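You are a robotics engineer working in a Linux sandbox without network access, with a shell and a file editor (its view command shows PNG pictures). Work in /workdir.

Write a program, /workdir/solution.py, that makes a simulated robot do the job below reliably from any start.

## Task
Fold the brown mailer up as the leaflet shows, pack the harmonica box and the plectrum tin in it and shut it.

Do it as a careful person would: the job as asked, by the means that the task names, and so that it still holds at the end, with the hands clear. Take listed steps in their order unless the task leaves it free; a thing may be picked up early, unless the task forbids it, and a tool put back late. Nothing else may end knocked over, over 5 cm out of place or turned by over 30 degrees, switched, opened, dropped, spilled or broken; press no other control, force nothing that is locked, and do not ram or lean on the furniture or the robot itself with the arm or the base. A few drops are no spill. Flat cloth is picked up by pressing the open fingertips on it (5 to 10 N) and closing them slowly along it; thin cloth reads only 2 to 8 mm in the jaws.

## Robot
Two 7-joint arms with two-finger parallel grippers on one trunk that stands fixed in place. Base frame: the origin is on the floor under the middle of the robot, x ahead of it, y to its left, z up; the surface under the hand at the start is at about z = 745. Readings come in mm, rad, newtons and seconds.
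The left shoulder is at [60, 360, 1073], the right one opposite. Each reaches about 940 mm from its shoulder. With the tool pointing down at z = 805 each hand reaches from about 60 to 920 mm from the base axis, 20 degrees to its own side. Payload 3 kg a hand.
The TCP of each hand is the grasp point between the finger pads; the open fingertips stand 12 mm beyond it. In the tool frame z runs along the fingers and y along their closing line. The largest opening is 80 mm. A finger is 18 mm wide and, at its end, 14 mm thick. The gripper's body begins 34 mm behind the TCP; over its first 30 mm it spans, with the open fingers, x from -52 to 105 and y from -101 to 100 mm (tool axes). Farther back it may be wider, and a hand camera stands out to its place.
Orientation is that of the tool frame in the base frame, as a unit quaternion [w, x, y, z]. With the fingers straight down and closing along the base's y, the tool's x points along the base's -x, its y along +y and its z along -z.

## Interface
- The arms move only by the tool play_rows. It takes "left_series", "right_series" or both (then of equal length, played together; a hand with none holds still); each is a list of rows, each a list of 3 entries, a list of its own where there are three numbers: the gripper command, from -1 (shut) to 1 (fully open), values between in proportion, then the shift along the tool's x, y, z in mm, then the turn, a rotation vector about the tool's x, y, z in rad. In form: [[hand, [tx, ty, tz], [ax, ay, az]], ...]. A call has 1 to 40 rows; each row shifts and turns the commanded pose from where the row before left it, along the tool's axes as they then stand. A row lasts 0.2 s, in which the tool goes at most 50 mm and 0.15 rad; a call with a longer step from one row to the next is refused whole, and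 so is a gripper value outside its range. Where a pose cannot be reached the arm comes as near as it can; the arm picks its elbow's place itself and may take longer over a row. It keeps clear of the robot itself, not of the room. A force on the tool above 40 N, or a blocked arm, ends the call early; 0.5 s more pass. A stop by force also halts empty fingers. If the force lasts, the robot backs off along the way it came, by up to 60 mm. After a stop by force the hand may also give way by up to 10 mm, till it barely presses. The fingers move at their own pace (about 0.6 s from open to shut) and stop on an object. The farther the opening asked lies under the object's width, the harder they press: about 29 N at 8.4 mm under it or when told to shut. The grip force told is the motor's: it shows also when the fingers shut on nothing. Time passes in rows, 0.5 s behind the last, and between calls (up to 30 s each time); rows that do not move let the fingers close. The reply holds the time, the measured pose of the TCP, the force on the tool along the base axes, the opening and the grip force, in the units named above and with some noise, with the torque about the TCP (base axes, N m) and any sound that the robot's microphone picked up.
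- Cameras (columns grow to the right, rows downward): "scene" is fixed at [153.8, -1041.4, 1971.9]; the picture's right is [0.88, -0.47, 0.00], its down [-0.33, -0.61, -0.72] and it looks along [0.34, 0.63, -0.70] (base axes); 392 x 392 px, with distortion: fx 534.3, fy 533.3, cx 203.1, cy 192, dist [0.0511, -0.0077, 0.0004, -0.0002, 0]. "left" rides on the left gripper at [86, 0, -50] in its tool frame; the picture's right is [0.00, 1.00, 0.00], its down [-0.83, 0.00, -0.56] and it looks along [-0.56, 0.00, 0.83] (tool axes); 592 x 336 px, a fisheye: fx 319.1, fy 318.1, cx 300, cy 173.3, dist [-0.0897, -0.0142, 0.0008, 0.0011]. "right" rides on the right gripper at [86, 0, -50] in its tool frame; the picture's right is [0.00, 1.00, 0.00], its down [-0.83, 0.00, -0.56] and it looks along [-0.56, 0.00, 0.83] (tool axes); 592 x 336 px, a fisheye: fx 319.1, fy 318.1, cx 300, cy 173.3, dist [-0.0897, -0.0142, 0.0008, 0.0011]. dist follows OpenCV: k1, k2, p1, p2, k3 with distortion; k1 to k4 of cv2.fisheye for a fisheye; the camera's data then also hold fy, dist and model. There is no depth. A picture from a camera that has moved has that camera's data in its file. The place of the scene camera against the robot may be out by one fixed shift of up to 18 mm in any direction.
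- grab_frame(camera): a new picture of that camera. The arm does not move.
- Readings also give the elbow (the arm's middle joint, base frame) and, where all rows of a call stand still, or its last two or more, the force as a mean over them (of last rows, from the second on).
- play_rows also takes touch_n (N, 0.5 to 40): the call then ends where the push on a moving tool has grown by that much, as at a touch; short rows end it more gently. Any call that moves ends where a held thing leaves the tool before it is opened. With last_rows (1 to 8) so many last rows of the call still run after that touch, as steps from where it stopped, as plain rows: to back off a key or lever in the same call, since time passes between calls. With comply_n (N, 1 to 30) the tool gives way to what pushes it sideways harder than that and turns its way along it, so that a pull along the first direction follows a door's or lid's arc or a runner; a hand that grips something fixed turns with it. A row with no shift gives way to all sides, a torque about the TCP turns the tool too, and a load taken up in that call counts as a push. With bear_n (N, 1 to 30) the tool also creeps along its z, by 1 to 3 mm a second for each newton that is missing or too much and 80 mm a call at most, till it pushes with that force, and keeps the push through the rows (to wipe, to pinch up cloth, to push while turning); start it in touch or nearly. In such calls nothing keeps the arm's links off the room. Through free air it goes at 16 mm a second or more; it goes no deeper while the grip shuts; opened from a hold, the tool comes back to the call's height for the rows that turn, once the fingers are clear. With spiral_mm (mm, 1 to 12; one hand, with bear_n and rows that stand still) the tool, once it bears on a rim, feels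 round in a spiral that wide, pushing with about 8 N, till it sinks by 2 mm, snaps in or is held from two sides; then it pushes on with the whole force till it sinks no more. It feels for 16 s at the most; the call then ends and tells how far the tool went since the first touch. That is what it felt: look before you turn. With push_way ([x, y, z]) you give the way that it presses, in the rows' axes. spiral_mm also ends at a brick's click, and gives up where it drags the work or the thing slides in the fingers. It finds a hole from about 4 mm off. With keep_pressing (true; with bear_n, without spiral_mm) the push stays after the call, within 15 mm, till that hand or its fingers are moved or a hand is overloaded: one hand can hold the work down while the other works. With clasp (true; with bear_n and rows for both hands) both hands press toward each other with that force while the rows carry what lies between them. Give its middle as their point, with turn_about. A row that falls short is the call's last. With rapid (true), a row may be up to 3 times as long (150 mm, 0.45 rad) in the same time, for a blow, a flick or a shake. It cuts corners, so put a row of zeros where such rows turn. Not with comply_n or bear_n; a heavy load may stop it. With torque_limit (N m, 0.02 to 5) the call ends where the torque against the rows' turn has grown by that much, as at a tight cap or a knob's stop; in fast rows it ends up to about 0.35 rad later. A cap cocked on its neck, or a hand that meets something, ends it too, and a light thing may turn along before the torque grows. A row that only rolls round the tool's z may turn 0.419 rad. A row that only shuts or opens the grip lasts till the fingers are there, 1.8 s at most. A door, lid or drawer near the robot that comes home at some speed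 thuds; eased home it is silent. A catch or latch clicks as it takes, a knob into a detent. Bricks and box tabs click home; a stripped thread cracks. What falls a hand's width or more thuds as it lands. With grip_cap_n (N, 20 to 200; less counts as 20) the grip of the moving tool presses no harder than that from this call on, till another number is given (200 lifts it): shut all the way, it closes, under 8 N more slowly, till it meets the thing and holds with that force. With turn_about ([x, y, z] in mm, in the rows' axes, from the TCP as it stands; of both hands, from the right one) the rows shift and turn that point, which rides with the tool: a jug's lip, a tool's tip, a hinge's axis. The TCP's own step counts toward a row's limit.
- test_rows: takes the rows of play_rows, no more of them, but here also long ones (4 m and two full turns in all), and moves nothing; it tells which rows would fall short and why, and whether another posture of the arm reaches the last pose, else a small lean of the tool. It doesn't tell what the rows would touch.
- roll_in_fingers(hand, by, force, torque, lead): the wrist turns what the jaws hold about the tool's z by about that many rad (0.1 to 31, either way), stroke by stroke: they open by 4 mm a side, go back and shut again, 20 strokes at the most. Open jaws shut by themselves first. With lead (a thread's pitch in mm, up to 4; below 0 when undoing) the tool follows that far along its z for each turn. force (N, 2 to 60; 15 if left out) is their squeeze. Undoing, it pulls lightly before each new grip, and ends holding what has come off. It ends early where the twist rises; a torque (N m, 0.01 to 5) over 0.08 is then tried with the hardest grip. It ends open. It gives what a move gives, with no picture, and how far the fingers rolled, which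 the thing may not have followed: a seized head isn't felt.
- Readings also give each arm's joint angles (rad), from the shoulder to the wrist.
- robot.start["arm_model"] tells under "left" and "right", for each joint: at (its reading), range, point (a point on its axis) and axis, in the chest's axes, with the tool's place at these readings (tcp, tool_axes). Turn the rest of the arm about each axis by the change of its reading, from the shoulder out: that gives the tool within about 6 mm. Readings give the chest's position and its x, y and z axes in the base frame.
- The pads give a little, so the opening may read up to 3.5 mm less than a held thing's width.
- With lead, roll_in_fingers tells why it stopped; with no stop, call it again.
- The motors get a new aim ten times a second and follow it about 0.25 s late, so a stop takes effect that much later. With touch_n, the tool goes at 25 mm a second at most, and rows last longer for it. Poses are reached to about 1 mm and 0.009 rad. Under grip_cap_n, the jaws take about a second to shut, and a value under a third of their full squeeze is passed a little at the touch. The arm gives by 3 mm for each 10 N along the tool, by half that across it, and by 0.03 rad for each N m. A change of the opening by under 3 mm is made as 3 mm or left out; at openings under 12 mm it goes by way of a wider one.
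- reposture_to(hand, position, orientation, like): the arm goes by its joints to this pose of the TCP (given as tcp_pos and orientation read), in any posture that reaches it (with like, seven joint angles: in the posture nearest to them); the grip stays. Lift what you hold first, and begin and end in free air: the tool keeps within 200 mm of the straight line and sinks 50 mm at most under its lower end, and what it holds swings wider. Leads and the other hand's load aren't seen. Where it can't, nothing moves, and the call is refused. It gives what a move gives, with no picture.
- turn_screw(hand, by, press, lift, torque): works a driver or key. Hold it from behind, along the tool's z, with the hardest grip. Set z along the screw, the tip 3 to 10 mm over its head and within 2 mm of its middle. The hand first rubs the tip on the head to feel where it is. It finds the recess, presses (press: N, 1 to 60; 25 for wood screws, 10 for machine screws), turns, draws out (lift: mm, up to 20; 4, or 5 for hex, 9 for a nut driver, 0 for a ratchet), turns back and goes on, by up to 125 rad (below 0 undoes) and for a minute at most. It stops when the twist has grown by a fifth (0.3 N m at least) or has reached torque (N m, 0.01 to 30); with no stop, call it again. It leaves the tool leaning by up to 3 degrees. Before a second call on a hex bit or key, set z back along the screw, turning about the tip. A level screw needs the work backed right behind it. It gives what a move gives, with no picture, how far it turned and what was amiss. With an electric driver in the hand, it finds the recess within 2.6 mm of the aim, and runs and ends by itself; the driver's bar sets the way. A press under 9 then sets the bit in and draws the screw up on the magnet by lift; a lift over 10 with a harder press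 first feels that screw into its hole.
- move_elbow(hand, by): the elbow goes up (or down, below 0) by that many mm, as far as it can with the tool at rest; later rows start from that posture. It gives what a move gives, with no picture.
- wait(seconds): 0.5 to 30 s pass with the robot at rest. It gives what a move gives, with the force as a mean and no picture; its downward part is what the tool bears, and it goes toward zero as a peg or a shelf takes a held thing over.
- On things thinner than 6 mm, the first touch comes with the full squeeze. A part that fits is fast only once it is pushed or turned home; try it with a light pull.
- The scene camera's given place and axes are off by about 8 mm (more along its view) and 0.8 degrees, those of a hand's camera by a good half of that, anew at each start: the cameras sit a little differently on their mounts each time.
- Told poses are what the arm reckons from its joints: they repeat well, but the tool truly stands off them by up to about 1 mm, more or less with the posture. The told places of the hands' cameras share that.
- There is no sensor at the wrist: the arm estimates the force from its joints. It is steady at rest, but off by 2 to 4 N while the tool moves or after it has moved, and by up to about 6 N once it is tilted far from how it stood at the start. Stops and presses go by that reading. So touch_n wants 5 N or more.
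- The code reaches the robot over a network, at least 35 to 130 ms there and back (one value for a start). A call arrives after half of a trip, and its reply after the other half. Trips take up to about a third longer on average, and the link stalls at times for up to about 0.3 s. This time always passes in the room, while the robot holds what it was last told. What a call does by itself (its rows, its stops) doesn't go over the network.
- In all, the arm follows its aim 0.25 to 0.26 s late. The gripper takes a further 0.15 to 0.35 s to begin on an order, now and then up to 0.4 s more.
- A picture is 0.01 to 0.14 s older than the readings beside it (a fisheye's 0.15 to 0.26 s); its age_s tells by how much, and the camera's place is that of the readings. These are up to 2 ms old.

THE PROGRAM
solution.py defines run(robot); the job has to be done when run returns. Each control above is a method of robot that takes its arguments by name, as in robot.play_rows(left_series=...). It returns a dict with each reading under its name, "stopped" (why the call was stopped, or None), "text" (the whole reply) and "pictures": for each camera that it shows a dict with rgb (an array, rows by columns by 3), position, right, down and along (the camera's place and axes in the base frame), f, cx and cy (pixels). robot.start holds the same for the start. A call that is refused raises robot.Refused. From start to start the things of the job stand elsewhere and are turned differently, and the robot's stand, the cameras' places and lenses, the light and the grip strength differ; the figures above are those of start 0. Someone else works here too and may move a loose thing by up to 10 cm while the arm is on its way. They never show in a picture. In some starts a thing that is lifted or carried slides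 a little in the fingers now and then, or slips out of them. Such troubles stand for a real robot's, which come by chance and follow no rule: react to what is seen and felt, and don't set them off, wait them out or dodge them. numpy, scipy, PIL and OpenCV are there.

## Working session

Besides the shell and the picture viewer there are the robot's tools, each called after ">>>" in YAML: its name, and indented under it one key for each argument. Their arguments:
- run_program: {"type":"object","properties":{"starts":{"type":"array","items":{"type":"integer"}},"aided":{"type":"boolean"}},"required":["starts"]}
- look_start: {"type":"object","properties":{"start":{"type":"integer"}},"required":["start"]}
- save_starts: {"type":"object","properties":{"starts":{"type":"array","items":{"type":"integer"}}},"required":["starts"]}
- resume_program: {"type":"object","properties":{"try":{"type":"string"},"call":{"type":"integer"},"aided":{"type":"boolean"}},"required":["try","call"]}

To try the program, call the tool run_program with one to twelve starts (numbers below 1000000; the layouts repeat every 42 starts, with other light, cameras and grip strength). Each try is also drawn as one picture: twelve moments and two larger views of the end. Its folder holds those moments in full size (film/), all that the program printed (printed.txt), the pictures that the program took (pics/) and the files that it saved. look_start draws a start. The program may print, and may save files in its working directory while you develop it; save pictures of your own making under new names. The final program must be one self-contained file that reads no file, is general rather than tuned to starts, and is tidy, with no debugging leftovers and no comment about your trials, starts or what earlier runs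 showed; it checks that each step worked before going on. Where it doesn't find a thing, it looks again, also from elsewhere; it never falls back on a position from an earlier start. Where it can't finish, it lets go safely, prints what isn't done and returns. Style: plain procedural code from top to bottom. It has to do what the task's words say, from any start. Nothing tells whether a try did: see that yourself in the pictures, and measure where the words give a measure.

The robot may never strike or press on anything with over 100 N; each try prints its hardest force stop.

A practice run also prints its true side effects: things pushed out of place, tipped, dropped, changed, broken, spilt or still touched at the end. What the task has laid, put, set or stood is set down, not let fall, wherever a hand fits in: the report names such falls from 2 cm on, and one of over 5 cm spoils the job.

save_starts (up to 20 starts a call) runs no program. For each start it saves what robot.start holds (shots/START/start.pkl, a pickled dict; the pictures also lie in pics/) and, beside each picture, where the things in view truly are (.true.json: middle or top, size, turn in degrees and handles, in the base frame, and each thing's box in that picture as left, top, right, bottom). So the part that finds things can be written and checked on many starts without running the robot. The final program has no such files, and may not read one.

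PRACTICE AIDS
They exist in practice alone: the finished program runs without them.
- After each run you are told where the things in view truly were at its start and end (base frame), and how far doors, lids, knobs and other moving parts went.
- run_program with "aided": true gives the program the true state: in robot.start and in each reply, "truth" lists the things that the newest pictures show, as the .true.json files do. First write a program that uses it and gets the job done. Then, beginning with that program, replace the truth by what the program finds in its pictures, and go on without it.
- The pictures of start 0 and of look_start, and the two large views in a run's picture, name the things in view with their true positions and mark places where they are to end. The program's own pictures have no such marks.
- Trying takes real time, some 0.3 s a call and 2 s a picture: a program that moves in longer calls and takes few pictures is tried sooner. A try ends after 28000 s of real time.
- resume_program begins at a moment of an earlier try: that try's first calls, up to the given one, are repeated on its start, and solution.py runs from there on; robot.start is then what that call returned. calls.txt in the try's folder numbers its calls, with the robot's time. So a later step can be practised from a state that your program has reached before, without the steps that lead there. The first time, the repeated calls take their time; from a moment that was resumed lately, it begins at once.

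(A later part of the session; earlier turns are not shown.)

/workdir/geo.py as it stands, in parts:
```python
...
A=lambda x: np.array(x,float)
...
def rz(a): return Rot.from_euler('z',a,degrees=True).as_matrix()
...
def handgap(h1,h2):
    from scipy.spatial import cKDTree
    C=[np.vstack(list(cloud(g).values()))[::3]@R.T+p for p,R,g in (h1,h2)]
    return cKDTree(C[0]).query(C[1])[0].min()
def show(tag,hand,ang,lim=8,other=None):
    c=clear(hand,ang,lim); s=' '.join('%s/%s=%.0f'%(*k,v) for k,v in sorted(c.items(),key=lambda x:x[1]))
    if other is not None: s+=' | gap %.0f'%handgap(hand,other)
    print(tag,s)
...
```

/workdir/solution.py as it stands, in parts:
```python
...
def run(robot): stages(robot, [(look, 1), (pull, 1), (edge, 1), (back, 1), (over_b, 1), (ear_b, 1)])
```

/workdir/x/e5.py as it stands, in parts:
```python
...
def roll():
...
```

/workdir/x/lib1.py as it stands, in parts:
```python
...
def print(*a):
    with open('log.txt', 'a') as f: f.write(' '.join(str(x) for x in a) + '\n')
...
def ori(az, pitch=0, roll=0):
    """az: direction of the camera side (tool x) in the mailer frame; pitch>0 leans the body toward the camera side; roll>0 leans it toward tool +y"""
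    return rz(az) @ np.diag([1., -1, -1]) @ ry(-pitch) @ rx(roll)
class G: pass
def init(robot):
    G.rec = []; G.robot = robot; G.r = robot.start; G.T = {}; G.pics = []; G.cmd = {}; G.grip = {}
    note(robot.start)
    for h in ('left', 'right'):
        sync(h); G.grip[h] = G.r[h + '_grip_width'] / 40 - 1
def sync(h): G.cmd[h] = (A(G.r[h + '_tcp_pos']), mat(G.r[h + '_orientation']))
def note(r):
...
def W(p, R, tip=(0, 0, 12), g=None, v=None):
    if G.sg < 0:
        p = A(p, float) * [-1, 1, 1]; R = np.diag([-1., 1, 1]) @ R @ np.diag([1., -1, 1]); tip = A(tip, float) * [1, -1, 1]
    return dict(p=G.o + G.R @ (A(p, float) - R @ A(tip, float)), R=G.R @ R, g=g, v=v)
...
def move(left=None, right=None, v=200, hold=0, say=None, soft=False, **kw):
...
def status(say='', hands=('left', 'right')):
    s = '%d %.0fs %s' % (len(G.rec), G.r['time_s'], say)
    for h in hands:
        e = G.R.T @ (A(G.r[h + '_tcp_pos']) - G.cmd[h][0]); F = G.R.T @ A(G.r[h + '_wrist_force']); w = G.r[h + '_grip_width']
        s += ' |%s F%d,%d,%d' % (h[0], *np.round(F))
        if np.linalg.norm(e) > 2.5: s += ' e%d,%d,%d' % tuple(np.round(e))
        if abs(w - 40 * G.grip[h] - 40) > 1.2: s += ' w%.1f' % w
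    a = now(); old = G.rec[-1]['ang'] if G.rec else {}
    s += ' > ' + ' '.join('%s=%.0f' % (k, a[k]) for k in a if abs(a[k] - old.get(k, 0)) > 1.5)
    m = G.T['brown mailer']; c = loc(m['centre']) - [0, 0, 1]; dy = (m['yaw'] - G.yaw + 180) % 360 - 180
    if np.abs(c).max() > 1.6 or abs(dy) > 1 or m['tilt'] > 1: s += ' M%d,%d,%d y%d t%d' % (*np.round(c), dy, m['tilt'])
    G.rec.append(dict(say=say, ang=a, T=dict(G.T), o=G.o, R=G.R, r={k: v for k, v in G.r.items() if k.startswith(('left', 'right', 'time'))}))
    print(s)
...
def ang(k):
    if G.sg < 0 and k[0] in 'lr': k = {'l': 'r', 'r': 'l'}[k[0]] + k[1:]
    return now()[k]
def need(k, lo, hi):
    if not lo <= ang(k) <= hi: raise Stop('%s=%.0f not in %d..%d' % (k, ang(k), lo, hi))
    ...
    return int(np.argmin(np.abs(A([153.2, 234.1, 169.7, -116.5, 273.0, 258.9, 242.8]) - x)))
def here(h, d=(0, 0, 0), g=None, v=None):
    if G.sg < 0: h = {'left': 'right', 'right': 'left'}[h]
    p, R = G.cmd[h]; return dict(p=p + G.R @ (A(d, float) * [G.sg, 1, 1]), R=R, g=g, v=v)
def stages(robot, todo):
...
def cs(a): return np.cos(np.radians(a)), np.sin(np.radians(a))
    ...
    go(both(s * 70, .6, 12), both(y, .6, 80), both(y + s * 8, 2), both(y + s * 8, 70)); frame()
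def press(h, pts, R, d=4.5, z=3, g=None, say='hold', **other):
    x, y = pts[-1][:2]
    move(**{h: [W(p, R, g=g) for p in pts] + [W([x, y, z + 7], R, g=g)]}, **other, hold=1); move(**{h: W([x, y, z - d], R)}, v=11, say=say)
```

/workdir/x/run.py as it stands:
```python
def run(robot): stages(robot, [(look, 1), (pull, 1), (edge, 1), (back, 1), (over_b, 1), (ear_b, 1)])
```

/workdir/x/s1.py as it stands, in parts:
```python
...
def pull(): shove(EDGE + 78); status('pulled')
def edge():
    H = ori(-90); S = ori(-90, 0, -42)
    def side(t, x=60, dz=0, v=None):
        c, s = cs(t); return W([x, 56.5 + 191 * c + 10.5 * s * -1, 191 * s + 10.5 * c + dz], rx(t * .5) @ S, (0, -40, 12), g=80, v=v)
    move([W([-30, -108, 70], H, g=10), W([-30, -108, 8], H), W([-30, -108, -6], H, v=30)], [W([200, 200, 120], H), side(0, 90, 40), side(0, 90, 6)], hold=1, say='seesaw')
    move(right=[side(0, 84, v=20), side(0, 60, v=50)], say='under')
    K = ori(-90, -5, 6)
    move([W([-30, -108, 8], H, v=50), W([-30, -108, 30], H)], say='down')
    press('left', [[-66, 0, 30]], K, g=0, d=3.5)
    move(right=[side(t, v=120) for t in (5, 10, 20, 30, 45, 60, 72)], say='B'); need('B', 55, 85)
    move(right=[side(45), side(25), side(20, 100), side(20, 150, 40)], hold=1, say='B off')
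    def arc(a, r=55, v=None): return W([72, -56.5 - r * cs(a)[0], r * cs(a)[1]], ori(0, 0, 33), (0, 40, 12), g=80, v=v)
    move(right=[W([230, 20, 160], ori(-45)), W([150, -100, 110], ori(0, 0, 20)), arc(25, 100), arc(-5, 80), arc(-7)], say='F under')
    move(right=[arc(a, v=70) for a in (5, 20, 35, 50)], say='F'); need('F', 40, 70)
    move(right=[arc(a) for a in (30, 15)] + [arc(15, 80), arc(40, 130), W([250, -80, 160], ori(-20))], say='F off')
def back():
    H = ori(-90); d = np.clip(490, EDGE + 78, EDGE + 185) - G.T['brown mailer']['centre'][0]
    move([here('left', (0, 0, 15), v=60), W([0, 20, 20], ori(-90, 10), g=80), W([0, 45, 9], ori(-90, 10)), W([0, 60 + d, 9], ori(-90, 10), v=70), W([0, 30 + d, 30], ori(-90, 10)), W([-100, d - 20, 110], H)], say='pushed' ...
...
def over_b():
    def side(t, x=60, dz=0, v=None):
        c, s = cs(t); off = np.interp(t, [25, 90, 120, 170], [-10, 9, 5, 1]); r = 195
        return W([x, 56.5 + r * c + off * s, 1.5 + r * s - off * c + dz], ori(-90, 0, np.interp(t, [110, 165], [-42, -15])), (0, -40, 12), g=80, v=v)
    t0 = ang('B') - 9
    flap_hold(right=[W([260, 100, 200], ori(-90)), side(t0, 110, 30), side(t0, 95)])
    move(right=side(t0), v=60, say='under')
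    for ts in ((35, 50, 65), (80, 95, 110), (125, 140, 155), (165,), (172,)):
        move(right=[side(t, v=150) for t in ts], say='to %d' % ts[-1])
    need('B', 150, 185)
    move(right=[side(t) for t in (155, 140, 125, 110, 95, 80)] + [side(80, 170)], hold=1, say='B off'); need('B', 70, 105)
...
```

>>> run_program:
  starts: [198]
  aided: true

```text
start 198: the program ran to its end; ended at 23 s after 11 calls; force stops 0; side effects: band mailer is still touched; picture: runs/019_start198/film.png
truly, at the start (base frame, mm): brown mailer middle [469.0, 6.0, 746.0], turned -92.0 degrees; harmonica box middle [598.0, 214.0, 756.0], turned -112.0 degrees; brown mailer inside top [473.0, 6.0, 748.0], turned -92.0 degrees; plectrum tin middle [643.0, -279.0, 754.0], turned -165.0 degrees; brown mailer right inner wall middle [462.0, -183.0, 746.0], turned to 0.0 degrees (shut 90.0, open 0.0); brown mailer left lid wing middle [647.0, 100.0, 746.0], turned to 0.0 degrees (shut 90.0, open 0.0); brown mailer right wall top middle [463.0, -149.0, 746.0], turned to -0.0 degrees (shut 90.0, open 0.0); brown mailer left back ear middle [559.0, 113.0, 746.0], turned to 0.0 degrees (shut 90.0, open 0.0); brown mailer right outer wall middle [465.0, -114.0, 746.0], turned to -0.0 degrees (shut 90.0, open 0.0); brown mailer left inner wall middle [475.0, 195.0, 746.0], turned to 0.0 degrees (shut 90.0, open 0.0); reel nut middle [390.0, -405.0, 752.0], turned -90.0 degrees; brown mailer left wall top middle [474.0, 161.0, 746.0], turned to 0.0 degrees (shut 90.0, open 0.0); reel table middle [465.0, -420.0, 752.0], turned -90.0 degrees; brown mailer right front ear middle [378.0, -101.0, 746.0], turned to -0.0 degrees (shut 90.0, open 0.0); brown mailer left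 outer wall middle [473.0, 126.0, 746.0], turned to -0.0 degrees (shut 90.0, open 0.0); brown mailer right back ear middle [552.0, -107.0, 746.0], turned to 0.0 degrees (shut 90.0, open 0.0)
truly, at the end (base frame, mm): brown mailer middle [359.0, 13.0, 746.0], turned -90.0 degrees; harmonica box middle [598.0, 214.0, 756.0], turned -112.0 degrees; brown mailer inside top [363.0, 13.0, 748.0], turned -90.0 degrees; plectrum tin middle [643.0, -279.0, 754.0], turned -165.0 degrees; brown mailer left outer wall middle [359.0, 133.0, 747.0], turned to 0.0 degrees (shut 90.0, open 0.0); brown mailer left wall top middle [358.0, 168.0, 747.0], turned to 0.0 degrees (shut 90.0, open 0.0); brown mailer left back ear middle [445.0, 124.0, 747.0], turned to 0.0 degrees (shut 90.0, open 0.0); brown mailer left front ear middle [272.0, 123.0, 747.0], turned to 0.0 degrees (shut 90.0, open 0.0); brown mailer back wall middle [447.0, 14.0, 746.0], turned to -0.0 degrees (shut 90.0, open 0.0); brown mailer front wall middle [272.0, 13.0, 747.0], turned to 0.0 degrees (shut 90.0, open 0.0); brown mailer left inner wall middle [358.0, 202.0, 747.0], turned to 0.1 degrees (shut 90.0, open 0.0); brown mailer left lid wing middle [533.0, 114.0, 747.0], turned to -0.0 degrees (shut 90.0, open 0.0); brown mailer lid middle [534.0, 14.0, 747.0], turned to 0.2 degrees (shut 90.0, open 0.0); brown mailer right outer wall middle [360.0, -107.0, 747.0], turned to 0.0 degrees (shut 90.0, open 0.0); brown mailer right back ear middle [446.0, -96.0, 747.0], turned to 0.0 degrees (shut 90.0, open 0.0); brown mailer right front ear middle [273.0, -97.0, 747.0], turned to 0.0 degrees (shut 90.0, open 0.0)
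truly, parts that move: brown mailer right inner wall turns from 90 (shut) to 0 (open) degrees: 0 at the start, 0 to 0 on the way, 0 at the end; brown mailer left lid wing turns from 90 (shut) to 0 (open) degrees: 0 at the start, 0 to 0 on the way, -0 at the end; brown mailer right wall top turns from 90 (shut) to 0 (open) degrees: -0 at the start, -0 to -0 on the way, -0 at the end; brown mailer left back ear turns from 90 (shut) to 0 (open) degrees: 0 at the start, 0 to 0 on the way, 0 at the end; brown mailer right outer wall turns from 90 (shut) to 0 (open) degrees: -0 at the start, -0 to -0 on the way, 0 at the end; brown mailer left inner wall turns from 90 (shut) to 0 (open) degrees: 0 at the start, 0 to 0.1 on the way, 0.1 at the end; brown mailer left wall top turns from 90 (shut) to 0 (open) degrees: 0 at the start, 0 to 0 on the way, 0 at the end; brown mailer right front ear turns from 90 (shut) to 0 (open) degrees: -0 at the start, -0 to -0 on the way, 0 at the end
```

```bash
cd /workdir && ./lg
```

```text
== /workdir/runs/019_start198
#### end look 1 t=2.6 
0 9s pulled |l F0,0,0 |r F1,0,-1 > 
#### end pull 1 t=9.0 
1 13s seesaw |l F-2,-1,7 |r F1,1,1 > F=-7 B=-3 L=-2 M0,-3,21 y0 t14
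2 15s under |r F3,1,1 >  M0,-3,20 y0 t13
3 16s down |l F0,-1,0 > F=-1 B=0 L=-0 M-2,1,4 y2 t2
4 19s hold |l F-4,-5,15 e0,0,4 >  M-4,1,0 y2 t0
5 23s B |r F2,0,1 >  M-3,1,0 y2 t0
STOP B=-0 not in 55..85
```

```bash
cd /workdir && python3 - <<'EOF'
s=open('x/s1.py').read()
a=s.index("def edge():"); b=s.index("    def arc(a, r=55")
s=s[:a]+'''def peg(t, x=52, dz=0, v=None):
    c, s = cs(t); off = np.interp(t, [15, 90, 120, 170], [9, 10, 10, 2]); r = 195
    return W([x, 56.5 + r * c + off * s, 1.5 + r * s - off * c + dz], ori(-90, 0, np.interp(t, [115, 165], [-65, -15])), (0, -40, 12), g=80, v=v)
def edge():
    H = ori(-90)
    move([W([-30, -108, 70], H, g=10), W([-30, -108, 8], H), W([-30, -108, -9], H, v=30)], [W([220, 200, 160], H), peg(14, 110, 30), peg(14, 100)], hold=1, say='seesaw')
    move(right=peg(14, v=60), say='under')
    K = ori(-90, -5, 6)
    move([W([-30, -108, 8], H, v=40), W([-30, -108, 35], H)], say='down')
    press('left', [[-66, 0, 35]], K, g=0, d=3.5)
    move(right=[peg(t, v=120) for t in (30, 45, 60, 75)], say='B'); need('B', 55, 85)
    move(right=[peg(50), peg(30), peg(18), peg(18, 100), peg(18, 150, 40)], hold=1, say='B off')
'''+s[b:]
a=s.index("    def side(t, x=60, dz=0, v=None):\n        c, s = cs(t); off"); b=s.index("    t0 = ang('B')")
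s=s[:a]+"    side = peg\n"+s[b:]
s=s.replace("t0 = ang('B') - 9","t0 = ang('B') - 7").replace("side(t0, 110, 30), side(t0, 95)","side(t0, 120, 30), side(t0, 100)")
open('x/s1.py','w').write(s)
EOF
cat > /tmp/a.py <<'EOF'
import sys; sys.path.insert(0,'/workdir')
from geo import *; import dev
for t in (14,30,45,70,90,110,130,150,165,172):
    c, s = cs(t); off = np.interp(t, [15, 90, 120, 170], [9, 10, 10, 2]); r = 195
    h=H([52, 56.5 + r * c + off * s, 1.5 + r * s - off * c ], ori(-90, 0, np.interp(t, [115, 165], [-65, -15])), (0, -40, 12))
    show(t,h,dict(B=t,F=15),15)
EOF
python3 /tmp/a.py; ./mk x/lib1.py x/s1.py x/run.py; cat runs/019_start198/calls.txt | cut -c1-100
```

```text
14 tip-/T=-1 fl-/T=-1 body/table=5 ba-/T=9 body2/table=10 fl-/L=14 tip-/L=14
30 tip-/T=-1 fl-/T=-1 ba-/T=9 fl-/L=14 tip-/L=14 body/rw=15 body2/rw=15
45 fl-/T=-1 tip-/T=-1 ba-/T=9 body2/rw=11 body/rw=11 tip-/L=12 fl-/L=13
70 tip-/T=-1 fl-/T=-1 body/rw=4 tip-/L=9 ba-/T=9 body2/rw=12 fl-/L=13
90 fl-/T=-1 tip-/T=-0 ba-/T=9 body/rw=9 tip-/L=10
110 tip-/T=-1 fl-/T=0 body/rw=9 ba-/T=10 tip-/L=12
130 tip-/T=-1 fl-/T=2 tip-/L=11 ba-/T=13
150 tip-/T=-1 fl-/T=7 tip-/L=11
165 tip-/T=-1 fl-/T=12 tip-/L=13
172 tip-/T=-1 tip-/L=13 fl-/T=13 tip-/F=14
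1 2.6 s play_rows
2 2.6 s grab_frame
3 5.6 s play_rows
4 9.0 s play_rows
5 12.8 s play_rows
6 14.6 s play_rows
7 15.8 s play_rows
8 17.3 s play_rows
9 18.9 s play_rows
10 22.9 s play_rows
11 22.9 s grab_frame
```

```bash
cd /workdir && sed -i 's/r = 195/r = 203/; s/def peg(t, x=52/def peg(t, x=54/; s/\[-65, -15\]/[-62, -15]/' x/s1.py && cat > go <<'EOF'
#!/bin/bash
# go stage[-] ... : build solution.py that runs these stages (trailing - = mirrored)
L=""; for s in "$@"; do if [[ $s == *- ]]; then L="$L(${s%-}, -1), "; else L="$L($s, 1), "; fi; done
cat /workdir/x/lib1.py /workdir/x/s?.py > /workdir/solution.py; echo "def run(robot): stages(robot, [$L])" >> /workdir/solution.py
python3 -c "import ast;ast.parse(open('/workdir/solution.py').read())"
EOF
chmod +x go; ./go edge back over_b ear_b
```

```text
(no output)
```

>>> resume_program:
  try: "019_start198"
  call: 4
  aided: true

```text
start 198: the program ran to its end; ended at 32 s after 10 calls; force stops 0; side effects: band mailer is still touched; band mailer front is still touched; picture: runs/020_start198/film.png
truly, at the start (base frame, mm): brown mailer middle [469.0, 6.0, 746.0], turned -92.0 degrees; harmonica box middle [598.0, 214.0, 756.0], turned -112.0 degrees; brown mailer inside top [473.0, 6.0, 748.0], turned -92.0 degrees; plectrum tin middle [643.0, -279.0, 754.0], turned -165.0 degrees; brown mailer right inner wall middle [462.0, -183.0, 746.0], turned to 0.0 degrees (shut 90.0, open 0.0); brown mailer left lid wing middle [647.0, 100.0, 746.0], turned to 0.0 degrees (shut 90.0, open 0.0); brown mailer right wall top middle [463.0, -149.0, 746.0], turned to -0.0 degrees (shut 90.0, open 0.0); brown mailer left back ear middle [559.0, 113.0, 746.0], turned to 0.0 degrees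 (shut 90.0, open 0.0); brown mailer right outer wall middle [465.0, -114.0, 746.0], turned to -0.0 degrees (shut 90.0, open 0.0); brown mailer left inner wall middle [475.0, 195.0, 746.0], turned to 0.0 degrees (shut 90.0, open 0.0); reel nut middle [390.0, -405.0, 752.0], turned -90.0 degrees; brown mailer left wall top middle [474.0, 161.0, 746.0], turned to 0.0 degrees (shut 90.0, open 0.0); reel table middle [465.0, -420.0, 752.0], turned -90.0 degrees; brown mailer right front ear middle [378.0, -101.0, 746.0], turned to -0.0 degrees (shut 90.0, open 0.0); brown mailer left outer wall middle [473.0, 126.0, 746.0], turned to -0.0 degrees (shut 90.0, open 0.0); brown mailer right back ear middle [552.0, -107.0, 746.0], turned to 0.0 degrees (shut 90.0, open 0.0)
truly, at the end (base frame, mm): brown mailer middle [364.0, 8.0, 754.0], turned -87.0 degrees; harmonica box middle [598.0, 214.0, 756.0], turned -112.0 degrees; brown mailer inside top [368.0, 8.0, 755.0], turned -87.0 degrees; plectrum tin middle [643.0, -279.0, 754.0], turned -165.0 degrees; brown mailer left outer wall middle [358.0, 128.0, 747.0], turned to 4.5 degrees (shut 90.0, open 0.0); brown mailer right front ear middle [288.0, -104.0, 780.0], turned to 0.0 degrees (shut 90.0, open 0.0); brown mailer front wall middle [282.0, 6.0, 772.0], turned to 36.1 degrees (shut 90.0, open 0.0); brown mailer left wall top middle [356.0, 163.0, 747.0], turned to 0.3 degrees (shut 90.0, open 0.0); brown mailer left back ear middle [442.0, 123.0, 758.0], turned to 2.6 degrees (shut 90.0, open 0.0); brown mailer left front ear middle [278.0, 115.0, 763.0], turned to 1.2 degrees (shut 90.0, open 0.0); brown mailer back wall middle [449.0, 13.0, 766.0], turned to 24.4 degrees (shut 90.0, open 0.0); brown mailer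 right outer wall middle [369.0, -111.0, 763.0], turned to 0.0 degrees (shut 90.0, open 0.0); brown mailer left inner wall middle [355.0, 197.0, 747.0], turned to 0.2 degrees (shut 90.0, open 0.0); brown mailer right wall top middle [371.0, -146.0, 766.0], turned to -0.0 degrees (shut 90.0, open 0.0); brown mailer right inner wall middle [373.0, -180.0, 769.0], turned to 0.0 degrees (shut 90.0, open 0.0); brown mailer left lid wing middle [523.0, 120.0, 794.0], turned to 0.0 degrees (shut 90.0, open 0.0)
truly, parts that move: brown mailer right inner wall turns from 90 (shut) to 0 (open) degrees: 0 at the start, 0 to 0 on the way, 0 at the end; brown mailer left lid wing turns from 90 (shut) to 0 (open) degrees: 0 at the start, 0 to 0 on the way, 0 at the end; brown mailer right wall top turns from 90 (shut) to 0 (open) degrees: -0 at the start, -0 to -0 on the way, -0 at the end; brown mailer left back ear turns from 90 (shut) to 0 (open) degrees: 0 at the start, 0 to 2.6 on the way, 2.6 at the end; brown mailer right outer wall turns from 90 (shut) to 0 (open) degrees: -0 at the start, -0 to -0 on the way, 0 at the end; brown mailer left inner wall turns from 90 (shut) to 0 (open) degrees: 0 at the start, 0 to 0.2 on the way, 0.2 at the end; brown mailer left wall top turns from 90 (shut) to 0 (open) degrees: 0 at the start, 0 to 0.3 on the way, 0.3 at the end; brown mailer right front ear turns from 90 (shut) to 0 (open) degrees: -0 at the start, -0 to -0 on the way, 0 at the end
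```

```bash
cd /workdir && ./lg
```

```text
== /workdir/runs/020_start198
0 13s seesaw |l F-2,-1,6 e1,1,3 |r F1,0,2 > F=-6 B=-3 L=-2 M0,-6,29 y0 t20
1 15s under |r F3,1,1 >  M0,-6,29 y0 t20
2 16s down |l F0,-1,0 > F=-1 B=-0 L=-0 M0,-2,13 y0 t9
3 19s hold |l F-1,-2,8 e1,1,4 > B=10 L=7 M1,-3,1 y0 t0
4 22s B |r F1,2,1 > B=66 L=12 M1,-4,0 y0 t0
5 25s B off |r F2,2,1 > B=26 L=1 M1,-4,0 y0 t0
6 30s F under |r F2,-2,-1 >  M0,1,0 y2 t0
7 32s F |r F2,-5,-2 > F=36 lo=4 M2,6,8 y5 t5
STOP F=36 not in 40..70
```

```bash
cd /workdir && python3 - <<'EOF'
s=open('x/s1.py').read()
a=s.index("    K = ori(-90, -5, 6)"); b=s.index("def back():")
s=s[:a]+'''    move([W([-30, -108, 8], H, v=40), W([-30, -108, 35], H)], say='down')
    press('left', [[-15, -15, 35]], ori(-90, -5), g=80, d=3.5)
    move(right=[peg(t, v=120) for t in (30, 45, 60, 75)], say='B'); need('B', 55, 85)
    move(right=[peg(50), peg(30), peg(18), peg(18, 100), peg(18, 150, 40)], hold=1, say='B off')
def front():
    def arc(a, r=53, v=None): return W([58, -56.5 - r * cs(a)[0], r * cs(a)[1]], ori(0, 0, 33), (0, 20, 12), g=40, v=v)
    move(here('left', (0, 0, 12), v=60))
    press('left', [[-15, 30, 16]], ori(-90, -15), g=80, d=3, right=[W([250, 20, 160], ori(-45))])
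    move(right=[W([150, -130, 110], ori(0, 0, 20)), arc(25, 100), arc(-14, 88), arc(-22, 58)], say='F under')
    move(right=[arc(a, v=70) for a in (-8, 5, 20, 35, 48)], say='F'); need('F', 40, 70)
    move(right=[arc(a) for a in (30, 12, 0)] + [arc(5, 80), arc(30, 130), W([250, -80, 160], ori(-20))], say='F off')
'''+s[b:]
open('x/s1.py','w').write(s)
EOF
cat > /tmp/a.py <<'EOF'
import sys; sys.path.insert(0,'/workdir')
from geo import *; import dev
show('hB',H([-15,-15,3],ori(-90,-5)),dict(B=70),15)
hold=H([-15,30,3],ori(-90,-15)); show('hF',hold,dict(B=28,F=55),15)
def arc(a,r=53): return H([58,-56.5-r*cs(a)[0],r*cs(a)[1]],ori(0,0,33),(0,20,12),40)
for a,r,F in ((25,100,0),(-22,58,0),(5,53,15),(48,53,55),(30,130,22)): show(a,arc(a,r),dict(B=28,F=F),10,hold)
EOF
python3 /tmp/a.py;  ./go edge front back over_b ear_b
```

```text
hB tip+/floor=-1 tip-/floor=-1 tip+/table=2 tip-/table=2
hF tip+/floor=-1 tip-/floor=-1 tip+/table=1 tip-/table=1 box/B=15
25  | gap 49
-22 tip+/table=-29 body/table=-27 body2/table=-16 fl+/table=-14 ba+/table=-9 tip-/F=-1 tip-/table=0 fl+/F=5 tip+/F=7 ba+/F=9 | gap 22
5 tip+/table=-3 body/table=-0 tip+/F=0 fl+/F=3 | gap 22
48 tip+/F=5 fl+/F=9 | gap 29
30  | gap 76
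```

```bash
cd /workdir && sed -i 's/(0, 20, 12), g=40, v=v/(0, 30, 12), g=60, v=v/; s/arc(-14, 88), arc(-22, 58)/arc(-11, 88), arc(-16, 57)/' x/s1.py && sed -i 's/(0,20,12),40)/(0,30,12),60)/; s/(-22,58,0)/(-16,57,0)/' /tmp/a.py && python3 /tmp/a.py; ./go edge front back over_b ear_b
```

```text
hB tip+/floor=-1 tip-/floor=-1 tip+/table=2 tip-/table=2
hF tip+/floor=-1 tip-/floor=-1 tip+/table=1 tip-/table=1 box/B=15
25  | gap 49
-16 tip+/table=-23 body/table=-15 fl+/table=-8 body2/table=-4 ba+/table=-3 tip+/F=2 fl+/F=2 | gap 22
5 tip+/table=-3 tip+/F=0 fl+/F=3 body/table=5 | gap 22
48 tip+/F=5 fl+/F=9 | gap 29
30  | gap 69
```

>>> resume_program:
  try: "019_start198"
  call: 4
  aided: true

```text
start 198: the program ran to its end; ended at 33 s after 12 calls; force stops 0; side effects: band mailer is still touched; picture: runs/021_start198/film.png
truly, at the start (base frame, mm): brown mailer middle [469.0, 6.0, 746.0], turned -92.0 degrees; harmonica box middle [598.0, 214.0, 756.0], turned -112.0 degrees; brown mailer inside top [473.0, 6.0, 748.0], turned -92.0 degrees; plectrum tin middle [643.0, -279.0, 754.0], turned -165.0 degrees; brown mailer right inner wall middle [462.0, -183.0, 746.0], turned to 0.0 degrees (shut 90.0, open 0.0); brown mailer left lid wing middle [647.0, 100.0, 746.0], turned to 0.0 degrees (shut 90.0, open 0.0); brown mailer right wall top middle [463.0, -149.0, 746.0], turned to -0.0 degrees (shut 90.0, open 0.0); brown mailer left back ear middle [559.0, 113.0, 746.0], turned to 0.0 degrees (shut 90.0, open 0.0); brown mailer right outer wall middle [465.0, -114.0, 746.0], turned to -0.0 degrees (shut 90.0, open 0.0); brown mailer left inner wall middle [475.0, 195.0, 746.0], turned to 0.0 degrees (shut 90.0, open 0.0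); reel nut middle [390.0, -405.0, 752.0], turned -90.0 degrees; brown mailer left wall top middle [474.0, 161.0, 746.0], turned to 0.0 degrees (shut 90.0, open 0.0); reel table middle [465.0, -420.0, 752.0], turned -90.0 degrees; brown mailer right front ear middle [378.0, -101.0, 746.0], turned to -0.0 degrees (shut 90.0, open 0.0); brown mailer left outer wall middle [473.0, 126.0, 746.0], turned to -0.0 degrees (shut 90.0, open 0.0); brown mailer right back ear middle [552.0, -107.0, 746.0], turned to 0.0 degrees (shut 90.0, open 0.0)
truly, at the end (base frame, mm): brown mailer middle [354.0, 10.0, 746.0], turned -92.0 degrees; harmonica box middle [598.0, 214.0, 756.0], turned -112.0 degrees; brown mailer inside top [358.0, 10.0, 748.0], turned -92.0 degrees; plectrum tin middle [643.0, -279.0, 754.0], turned -165.0 degrees; brown mailer back wall middle [439.0, 7.0, 760.0], turned to 25.7 degrees (shut 90.0, open 0.0); brown mailer left back ear middle [442.0, 117.0, 760.0], turned to 0.0 degrees (shut 90.0, open 0.0); brown mailer left outer wall middle [359.0, 130.0, 747.0], turned to 0.0 degrees (shut 90.0, open 0.0); brown mailer front wall middle [267.0, 14.0, 747.0], turned to 1.2 degrees (shut 90.0, open 0.0); brown mailer right back ear middle [433.0, -103.0, 760.0], turned to 0.0 degrees (shut 90.0, open 0.0); brown mailer lid middle [517.0, 4.0, 798.0], turned to 0.6 degrees (shut 90.0, open 0.0); brown mailer right outer wall middle [349.0, -110.0, 747.0], turned to 0.0 degrees (shut 90.0, open 0.0); brown mailer left wall top middle [361.0, 165.0, 747.0], turned to 0.0 degrees (shut 90.0, open 0.0); brown mailer left front ear middle [272.0, 124.0, 747.0], turned to 0.2 degrees (shut 90.0, open 0.0); brown mailer right inner wall middle [347.0, -179.0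, 747.0], turned to 0.0 degrees (shut 90.0, open 0.0); brown mailer right front ear middle [263.0, -96.0, 747.0], turned to 0.0 degrees (shut 90.0, open 0.0); brown mailer left lid wing middle [521.0, 104.0, 798.0], turned to 0.0 degrees (shut 90.0, open 0.0)
truly, parts that move: brown mailer right inner wall turns from 90 (shut) to 0 (open) degrees: 0 at the start, 0 to 0 on the way, 0 at the end; brown mailer left lid wing turns from 90 (shut) to 0 (open) degrees: 0 at the start, 0 to 0 on the way, 0 at the end; brown mailer right wall top turns from 90 (shut) to 0 (open) degrees: -0 at the start, -0 to -0 on the way, -0 at the end; brown mailer left back ear turns from 90 (shut) to 0 (open) degrees: 0 at the start, 0 to 0 on the way, 0 at the end; brown mailer right outer wall turns from 90 (shut) to 0 (open) degrees: -0 at the start, -0 to -0 on the way, 0 at the end; brown mailer left inner wall turns from 90 (shut) to 0 (open) degrees: 0 at the start, 0 to 0.1 on the way, 0.1 at the end; brown mailer left wall top turns from 90 (shut) to 0 (open) degrees: 0 at the start, 0 to 0 on the way, 0 at the end; brown mailer right front ear turns from 90 (shut) to 0 (open) degrees: -0 at the start, -0 to -0 on the way, 0 at the end
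```

```bash
cd /workdir && ./lg
```

```text
== /workdir/runs/021_start198
0 13s seesaw |l F-2,-1,6 e1,1,3 |r F1,0,2 > F=-6 B=-3 L=-2 M0,-6,29 y0 t20
1 15s under |r F3,1,1 >  M0,-6,29 y0 t20
2 16s down |l F0,-1,0 > F=-1 B=-0 L=-0 M0,-2,13 y0 t9
3 19s hold |l F0,0,6 e1,1,4 > F=1 B=10 L=7 M0,-2,0 y0 t0
4 22s B |r F2,2,1 > B=66 L=11 M0,-3,0 y0 t0
5 25s B off |r F2,2,1 > B=26 M-1,-4,0 y0 t0
#### end edge 1 t=25.1 F=1 B=26 L=11 T=1
6 30s hold |l F-2,-5,11 e1,1,5 > L=1
   !! ['right hand : row 5 (row 5: joint 4 at its end ; short by 17.0 mm and 0.07 rad)']
7 33s stopped F under |r F1,-1,0 e128,17,130 w79.7 > 
STOP None
```

```bash
cd /workdir && cat > kin.py <<'EOF'
import numpy as np,pickle
from geo import *
S=pickle.load(open('/workdir/shots/30/start.pkl','rb')); M=S['arm_model']; CH=A(S['chest position'])
def model(h):
    m=M[h]; J=m['joints'] if isinstance(m,dict) and 'joints' in m else m
    return A([j['at'] for j in J]),A([j['range'] for j in J]),A([j['point'] for j in J])+CH,A([j['axis'] for j in J]),A(m['tcp'])+CH,A(m['tool_axes'])
def rod(a,t):
    K=A([[0,-a[2],a[1]],[a[2],0,-a[0]],[-a[1],a[0],0]]); return np.eye(3)+np.sin(t)*K+(1-np.cos(t))*K@K
MD={h:model(h) for h in ('left','right')}
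def fk(h,q):
    at,rg,P,AX,tcp,TA=MD[h]; R=np.eye(3); t=np.zeros(3); ps=[]; axs=[]
    for i in range(7):
        ps.append(R@P[i]+t); axs.append(R@AX[i]); Q=rod(AX[i]/np.linalg.norm(AX[i]),q[i]-at[i]); t=t+R@(P[i]-Q@P[i]); R=R@Q
    return R@tcp+t,R@TA.T,A(ps),A(axs)
def ik(h,p,R,q=None,it=60):
    at,rg=MD[h][:2]; q=at.copy() if q is None else q.copy(); mid=rg.mean(1); hw=(rg[:,1]-rg[:,0])/2
    for k in range(it):
        pc,Rc,ps,axs=fk(h,q); e=np.r_[(p-pc)/300,Rot.from_matrix(R@Rc.T).as_rotvec()]
        J=np.r_[np.cross(axs,pc-ps).T/300,axs.T]; Ji=J.T@np.linalg.inv(J@J.T+1e-3*np.eye(6)); x=(q-mid)/hw
        d=Ji@e+(np.eye(7)-Ji@J)@(-.3*x**7-.03*(q-at)*[0,0,1,0,0,0,0])*(k<it-8); d*=min(1,.3/np.abs(d).max()); q=np.clip(q+d,rg[:,0]+.02,rg[:,1]-.02)
    return q,np.linalg.norm(e[:3])*300+np.linalg.norm(e[3:])*100
def reach(h,hand,c=(490,0),q=None):
    p,R,g=hand; Q=rz(-90); q,e=ik(h,A([*c,745])+Q@p,Q@R,q); rg=MD[h][1]; m=np.minimum(q-rg[:,0],rg[:,1]-q)
    return q,'err%.0f j%d:%.2f q=%s'%(e,m.argmin()+1,m.min(),np.round(q,1))
if __name__=='__main__':
    for h in MD: print(MD[h][1].tolist(), np.round(MD[h][2]).tolist()); print(fk(h,MD[h][0])[:2])
EOF
python3 -c "
import pickle;S=pickle.load(open('/workdir/shots/30/start.pkl','rb'));m=S['arm_model'];print(m.keys());print(str(m['right'])[:500])"; python3 kin.py
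```

```text
dict_keys(['left', 'right'])
{'at': [0.08151, -0.00524, 0.04625, 2.31535, 0.0, 0.83305, 0.12793], 'range': [[-2.86234, 2.86234], [-1.72788, 1.72788], [-2.86234, 2.86234], [0.10472, 3.03687], [-2.86234, 2.86234], [-0.57596, 3.12414], [-3.64774, 2.07694]], 'point': [[60.0, -360.0, 0.0], [60.0, -360.0, 0.0], [58.4, -360.1, 316.0], [140.2, -349.6, 316.4], [476.8, -306.4, 118.7], [476.8, -306.4, 118.7], [563.9, -295.2, 11.5]], 'axis': [[0.0, 0.0, 1.0], [-0.0815, 0.9967, 0.0], [-0.0052, -0.0004, 1.0], [-0.1275, 0.9918, -0.0002], Traceback (most recent call last):
  File "/workdir/kin.py", line 9, in <module>
    MD={h:model(h) for h in ('left','right')}
          ~~~~~^^^
  File "/workdir/kin.py", line 6, in model
    return A([j['at'] for j in J]),A([j['range'] for j in J]),A([j['point'] for j in J])+CH,A([j['axis'] for j in J]),A(m['tcp'])+CH,A(m['tool_axes'])
              ~^^^^^^
TypeError: string indices must be integers, not 'str'
```

```bash
cd /workdir && python3 - <<'EOF'
s=open('kin.py').read()
a=s.index("    m=M[h]; J="); b=s.index("def rod")
s=s[:a]+"    m=M[h]; return A(m['at']),A(m['range']),A(m['point'])+CH,A(m['axis']),A(m['tcp'])+CH,A(m['tool_axes'])\n"+s[b:]
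open('kin.py','w').write(s)
EOF
python3 kin.py; cat > /tmp/a.py <<'EOF'
import sys; sys.path.insert(0,'/workdir')
from kin import *
for c in ((354,10),(354,100),(354,170)):
  for nm,R in (('roll33',ori(0,0,33)),('az20',ori(20,0,33)),('p20',ori(0,20,33)),('az30',ori(30,10,35)),('az45',ori(45,0,40))):
    print(c,nm,[reach('right',H([58,-56.5-r*cs(a)[0],r*cs(a)[1]],R,(0,30,12),60),c)[1] for a,r in ((25,100),(-16,57))])
EOF
python3 /tmp/a.py
```

```text
[[-2.86234, 2.86234], [-1.72788, 1.72788], [-2.86234, 2.86234], [0.10472, 3.03687], [-2.86234, 2.86234], [-0.57596, 3.12414], [-3.64774, 2.07694]] [[60.0, 360.0, 1073.0], [60.0, 360.0, 1073.0], [34.0, 362.0, 1388.0], [115.0, 351.0, 1395.0], [469.0, 300.0, 1231.0], [469.0, 300.0, 1231.0], [556.0, 288.0, 1124.0]]
(array([ 555.8,  288.4, 1023.8]), array([[-1.0e+00,  3.1e-03,  4.0e-04],
       [ 3.1e-03,  1.0e+00,  1.4e-03],
       [-4.0e-04,  1.4e-03, -1.0e+00]]))
[[-2.86234, 2.86234], [-1.72788, 1.72788], [-2.86234, 2.86234], [0.10472, 3.03687], [-2.86234, 2.86234], [-0.57596, 3.12414], [-3.64774, 2.07694]] [[60.0, -360.0, 1073.0], [60.0, -360.0, 1073.0], [58.0, -360.0, 1389.0], [140.0, -350.0, 1389.0], [477.0, -306.0, 1192.0], [477.0, -306.0, 1192.0], [564.0, -295.0, 1084.0]]
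(array([ 563.6, -295.3,  984.4]), array([[-1.0e+00,  1.0e-04, -1.5e-03],
       [ 1.0e-04,  1.0e+00, -4.0e-04],
       [ 1.5e-03, -4.0e-04, -1.0e+00]]))
(354, 10) roll33 ['err0 j4:0.22 q=[-0.6 -0.5  1.8  2.8 -1.2  0.1  0.9]', 'err0 j4:0.39 q=[ 0.6  0.4  0.4  2.6 -1.9  0.7  1.2]']
(354, 10) az20 ['err0 j4:0.11 q=[-0.5 -0.9  1.8  2.9 -0.8 -0.4  0.4]', 'err0 j4:0.38 q=[ 0.4  0.4  0.5  2.7 -2.2  0.6  1.1]']
(354, 10) p20 ['err17 j4:0.02 q=[-0.5 -0.9  2.   3.  -0.3 -0.6  0.6]', 'err85 j6:0.02 q=[-0.8 -1.1  2.2  2.9 -0.2 -0.6  0.5]']
(354, 10) az30 ['err77 j4:0.02 q=[-0.8 -0.7  2.1  3.  -0.2 -0.6 -0.3]', 'err147 j6:0.02 q=[-1.1 -0.9  2.3  2.9 -0.2 -0.6 -0.3]']
(354, 10) az45 ['err94 j4:0.02 q=[-0.7 -0.8  2.1  3.  -0.2 -0.6 -0.5]', 'err170 j6:0.02 q=[-0.9 -1.1  2.3  2.9 -0.1 -0.6 -0.4]']
(354, 100) roll33 ['err0 j4:0.50 q=[ 0.7  0.3  0.6  2.5 -1.4  0.7  1. ]', 'err0 j4:0.61 q=[ 0.8  0.5  0.3  2.4 -1.6  0.7  1.1]']
(354, 100) az20 ['err0 j4:0.47 q=[ 0.5  0.3  0.7  2.6 -1.8  0.6  0.9]', 'err0 j4:0.59 q=[ 0.7  0.5  0.4  2.4 -2.   0.6  1. ]']
(354, 100) p20 ['err0 j6:0.16 q=[-0.6 -0.9  1.9  2.8 -0.6 -0.4  0.8]', 'err0 j4:0.48 q=[ 0.1  0.7  0.9  2.6 -2.3  0.9  1.5]']
(354, 100) az30 ['err17 j6:0.02 q=[-0.8 -0.8  2.1  2.8 -0.4 -0.6 -0.1]', 'err63 j6:0.02 q=[-1.  -1.   2.3  2.7 -0.3 -0.6 -0.1]']
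(354, 100) az45 ['err36 j6:0.02 q=[-0.7 -0.9  2.1  2.8 -0.3 -0.6 -0.4]', 'err0 j5:0.36 q=[ 0.3  0.6  0.7  2.5 -2.5  0.7  0.9]']
(354, 170) roll33 ['err0 j4:0.70 q=[ 0.9  0.4  0.5  2.3 -1.3  0.8  0.9]', 'err0 j4:0.80 q=[ 0.9  0.6  0.3  2.2 -1.5  0.7  0.9]']
(354, 170) az20 ['err0 j4:0.66 q=[ 0.8  0.4  0.5  2.4 -1.6  0.6  0.8]', 'err0 j4:0.78 q=[ 0.9  0.6  0.3  2.3 -1.8  0.6  0.9]']
(354, 170) p20 ['err0 j6:0.32 q=[-0.7 -0.9  2.   2.5 -0.8 -0.3  0.9]', 'err0 j7:0.59 q=[ 0.5  0.6  0.6  2.3 -2.1  0.8  1.5]']
(354, 170) az30 ['err0 j6:0.10 q=[-0.8 -0.8  2.1  2.6 -0.6 -0.5  0.2]', 'err0 j5:0.58 q=[ 0.6  0.6  0.5  2.3 -2.3  0.5  1.1]']
(354, 170) az45 ['err0 j6:0.05 q=[-0.7 -0.9  2.   2.6 -0.5 -0.5 -0.2]', 'err0 j5:0.50 q=[ 0.6  0.6  0.5  2.3 -2.4  0.6  0.9]']
```

```bash
cd /workdir && cat > dry.py <<'EOF'
"""dry.py x y stage...: runs solution stages on a kinematic stand-in; reports joint limits, hand gap, arm gap"""
import sys,os,glob; sys.path.insert(0,'/workdir'); os.chdir('/tmp')
from kin import *
import geo
def segd(a,b,c,d):
    t=np.linspace(0,1,6)[:,None]; return np.linalg.norm((a+t*(b-a))[:,None]-(c+t*(d-c))[None],axis=-1).min()
class Fake:
    Refused=Exception
    def __init__(s,c):
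        s.q={h:MD[h][0].copy() for h in MD}; s.P={h:fk(h,s.q[h])[:2] for h in MD}; s.g={h:80 for h in MD}; s.t=0; s.c=list(c)+[746]; s.w=[]; s.start=s.rep()
    def rep(s):
        r=dict(time_s=s.t,stopped=None,text='',truth=[dict(name='brown mailer',centre=s.c,yaw=-90,tilt=0)])
        for h in MD:
            q=Rot.from_matrix(s.P[h][1]).as_quat(); r.update({h+'_tcp_pos':s.P[h][0],h+'_orientation':np.roll(q,1),h+'_wrist_force':[0,0,0],h+'_grip_width':s.g[h]})
        return r
    def grab_frame(s,camera): return dict(pictures={camera:None})
    def wait(s,seconds): return s.rep()
    def play_rows(s,**k):
        rows={h:k[h+'_series'] for h in MD if h+'_series' in k}
        for i in range(len(next(iter(rows.values())))):
            s.t+=.2; w=[]
            for h in rows:
                g,d,a=rows[h][i]; p,R=s.P[h]; s.P[h]=(p+R@A(d),R@Rot.from_rotvec(a).as_matrix()); s.g[h]=round(40*g+40)
                s.q[h],e=ik(h,*s.P[h],s.q[h],14); rg=MD[h][1]; m=np.minimum(s.q[h]-rg[:,0],rg[:,1]-s.q[h])
                s.w.append((h[0]+'j',m.min(),m.argmin()+1,i)); s.w.append(('err',-e,h[0],i))
            pts={h:fk(h,s.q[h])[2] for h in MD}; L={h:[(pts[h][3],pts[h][5]),(pts[h][5],pts[h][6]),(pts[h][6],s.P[h][0]-s.P[h][1][:,2]*100)] for h in MD}
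            s.w.append(('arms',min(segd(*a,*b) for a in L['left'] for b in L['right']),'',i))
            if np.linalg.norm(s.P['left'][0]-s.P['right'][0])<300: s.w.append(('hands',handgap(*[(*s.P[h],s.g[h]) for h in MD]),'',i))
        return s.rep()
src=''.join(open(f).read() for f in ['/workdir/x/lib1.py']+sorted(glob.glob('/workdir/x/s?.py'))); ns={}; exec(src,ns)
rb=Fake((float(sys.argv[1]),float(sys.argv[2]))); NOM=dict(B=26,F=22,L=0,T=0)
def status(say='',hands=None):
    out=[]
    for k,lim in (('lj',.15),('rj',.15),('err',-4),('arms',175),('hands',20)):
        v=[x for x in rb.w if x[0]==k]
        if v and min(x[1] for x in v)<lim: x=min(v,key=lambda x:x[1]); out.append('%s%s=%.2f@%d'%(k,x[2],x[1],x[3]))
    if out: print('  ',say,' '.join(out))
    rb.w=[]
ns.update(status=status,need=lambda *a:None,ang=lambda k:NOM.get(k,90),print=print)
ns['init'](rb)
for a in sys.argv[3:]:
    if a[0].isdigit(): rb.c[:2]=map(float,a.split(',')); ns['note'](rb.rep()); continue
    print(a); ns['G'].sg=-1 if a[-1]=='-' else 1; ns['frame'](); ns[a.rstrip('-')](); status('end')
EOF
python3 - <<'EOF'
s=open('/workdir/x/lib1.py').read()
s=s.replace("move(**{h: W([x, y, z - d], R)}, v=11, say=say)","move(**{h: W([x, y, z + .5], R)}, v=11); move(**{h: here(h)}, hold=3, bear_n=f, keep_pressing=True, say=say); sync(real(h))").replace("d=4.5, z=3","f=15, z=3")
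s=s.replace("    if G.sg < 0: h = {'left': 'right', 'right': 'left'}[h]\n    p, R = G.cmd[h];","    p, R = G.cmd[real(h)];").replace("def here(","def real(h): return h if G.sg > 0 else {'left': 'right', 'right': 'left'}[h]\ndef here(")
open('/workdir/x/lib1.py','w').write(s)
s=open('/workdir/x/s1.py').read()
s=s.replace(", d=3.5","").replace(", d=3,",",").replace("right=[W([250, 20, 160], ori(-45))])","right=[W([200, 40, 160], ori(-45))])").replace("W([150, -130, 110], ori(0, 0, 20)), arc(25, 100)","W([110, -60, 120], ori(0, 0, 10)), arc(40, 100), arc(15, 90)").replace("arc(30, 130), W([250, -80, 160], ori(-20))","arc(40, 100), W([110, -60, 120], ori(0, 0, 10)), W([220, 0, 160], ori(-45))")
open('/workdir/x/s1.py','w').write(s)
EOF
time python3 dry.py 469 6 look pull 358,10 edge front back 465,10 over_b ear_b ear_b- over_f- ear_f-
```

```text
look
   !! ['']
pull
   !! ['']
   !! ['']
edge
   !! ['']
   !! ['']
   !! ['']
   !! ['']
   !! ['']
   !! ['']
   !! ['']
   !! ['']
front
   !! ['']
   !! ['']
   !! ['']
   !! ['']
   !! ['']
   F under rj4=0.09@5
   !! ['']
   !! ['']
   F off rj4=0.09@11
back
   !! ['']
over_b
   !! ['']
   !! ['']
   !! ['']
   !! ['']
   !! ['']
   !! ['']
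   !! ['']
   !! ['']
   !! ['']
   !! ['']
ear_b
   !! ['']
   !! ['']
   !! ['']
   !! ['']
   !! ['']
   !! ['']
   ear 135 rj5=0.07@4
   !! ['']
   ear 150 rj5=0.02@0 errr=-34.40@2
   !! ['']
   ear 168 rj5=0.02@0 errr=-17.71@0
   !! ['']
   ear off rj5=0.02@0 errr=-10.92@1
ear_b-
   !! ['']
   !! ['']
   !! ['']
   !! ['']
   hold lj7=0.02@17 rj7=0.02@9 errr=-201.29@23
   !! ['']
   behind lj2=0.02@0 errl=-108.94@11
   !! ['']
   ear 0 lj2=0.02@0 errl=-89.71@0
   !! ['']
   ear 40 lj2=0.02@0 errl=-91.88@1
   !! ['']
   ear 75 lj2=0.02@0 errl=-103.16@1
   !! ['']
   ear 105 lj2=0.02@0 errl=-38.54@0
   !! ['']
   ear 135 lj5=0.07@4
   !! ['']
   ear 150 lj5=0.02@0 errl=-7.72@2
   !! ['']
   ear 168 lj5=0.02@0
   !! ['']
   ear off lj5=0.02@1 errl=-47.90@11
over_f-
   !! ['']
   under lj5=0.02@1 errl=-510.35@17
   !! ['']
   to 50 lj1=0.02@0 errl=-79.67@0
   !! ['']
   to 90 lj7=0.02@0 errl=-64.13@1
   !! ['']
   to 130 lj7=0.02@0 errl=-71.27@3
   !! ['']
   to 168 lj7=0.02@0 errl=-99.21@2
   !! ['']
   F off lj1=0.02@0 errl=-165.94@11
ear_f-
   !! ['']
   front lj7=0.02@0 errl=-272.17@8
   !! ['']
   ear lj7=0.02@0 errl=-268.84@4
   !! ['']
   ear lj7=0.02@0 errl=-269.90@1
   !! ['']
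   ear lj7=0.02@0 errl=-269.21@0
   !! ['']
   pinch lj7=0.02@0 errl=-263.24@0
   !! ['']
   open lj7=0.02@0 errl=-263.12@2
   !! ['']
   off lj7=0.02@0 errl=-299.02@5
real	0m5.599s
user	0m5.782s
sys	0m0.016s
```

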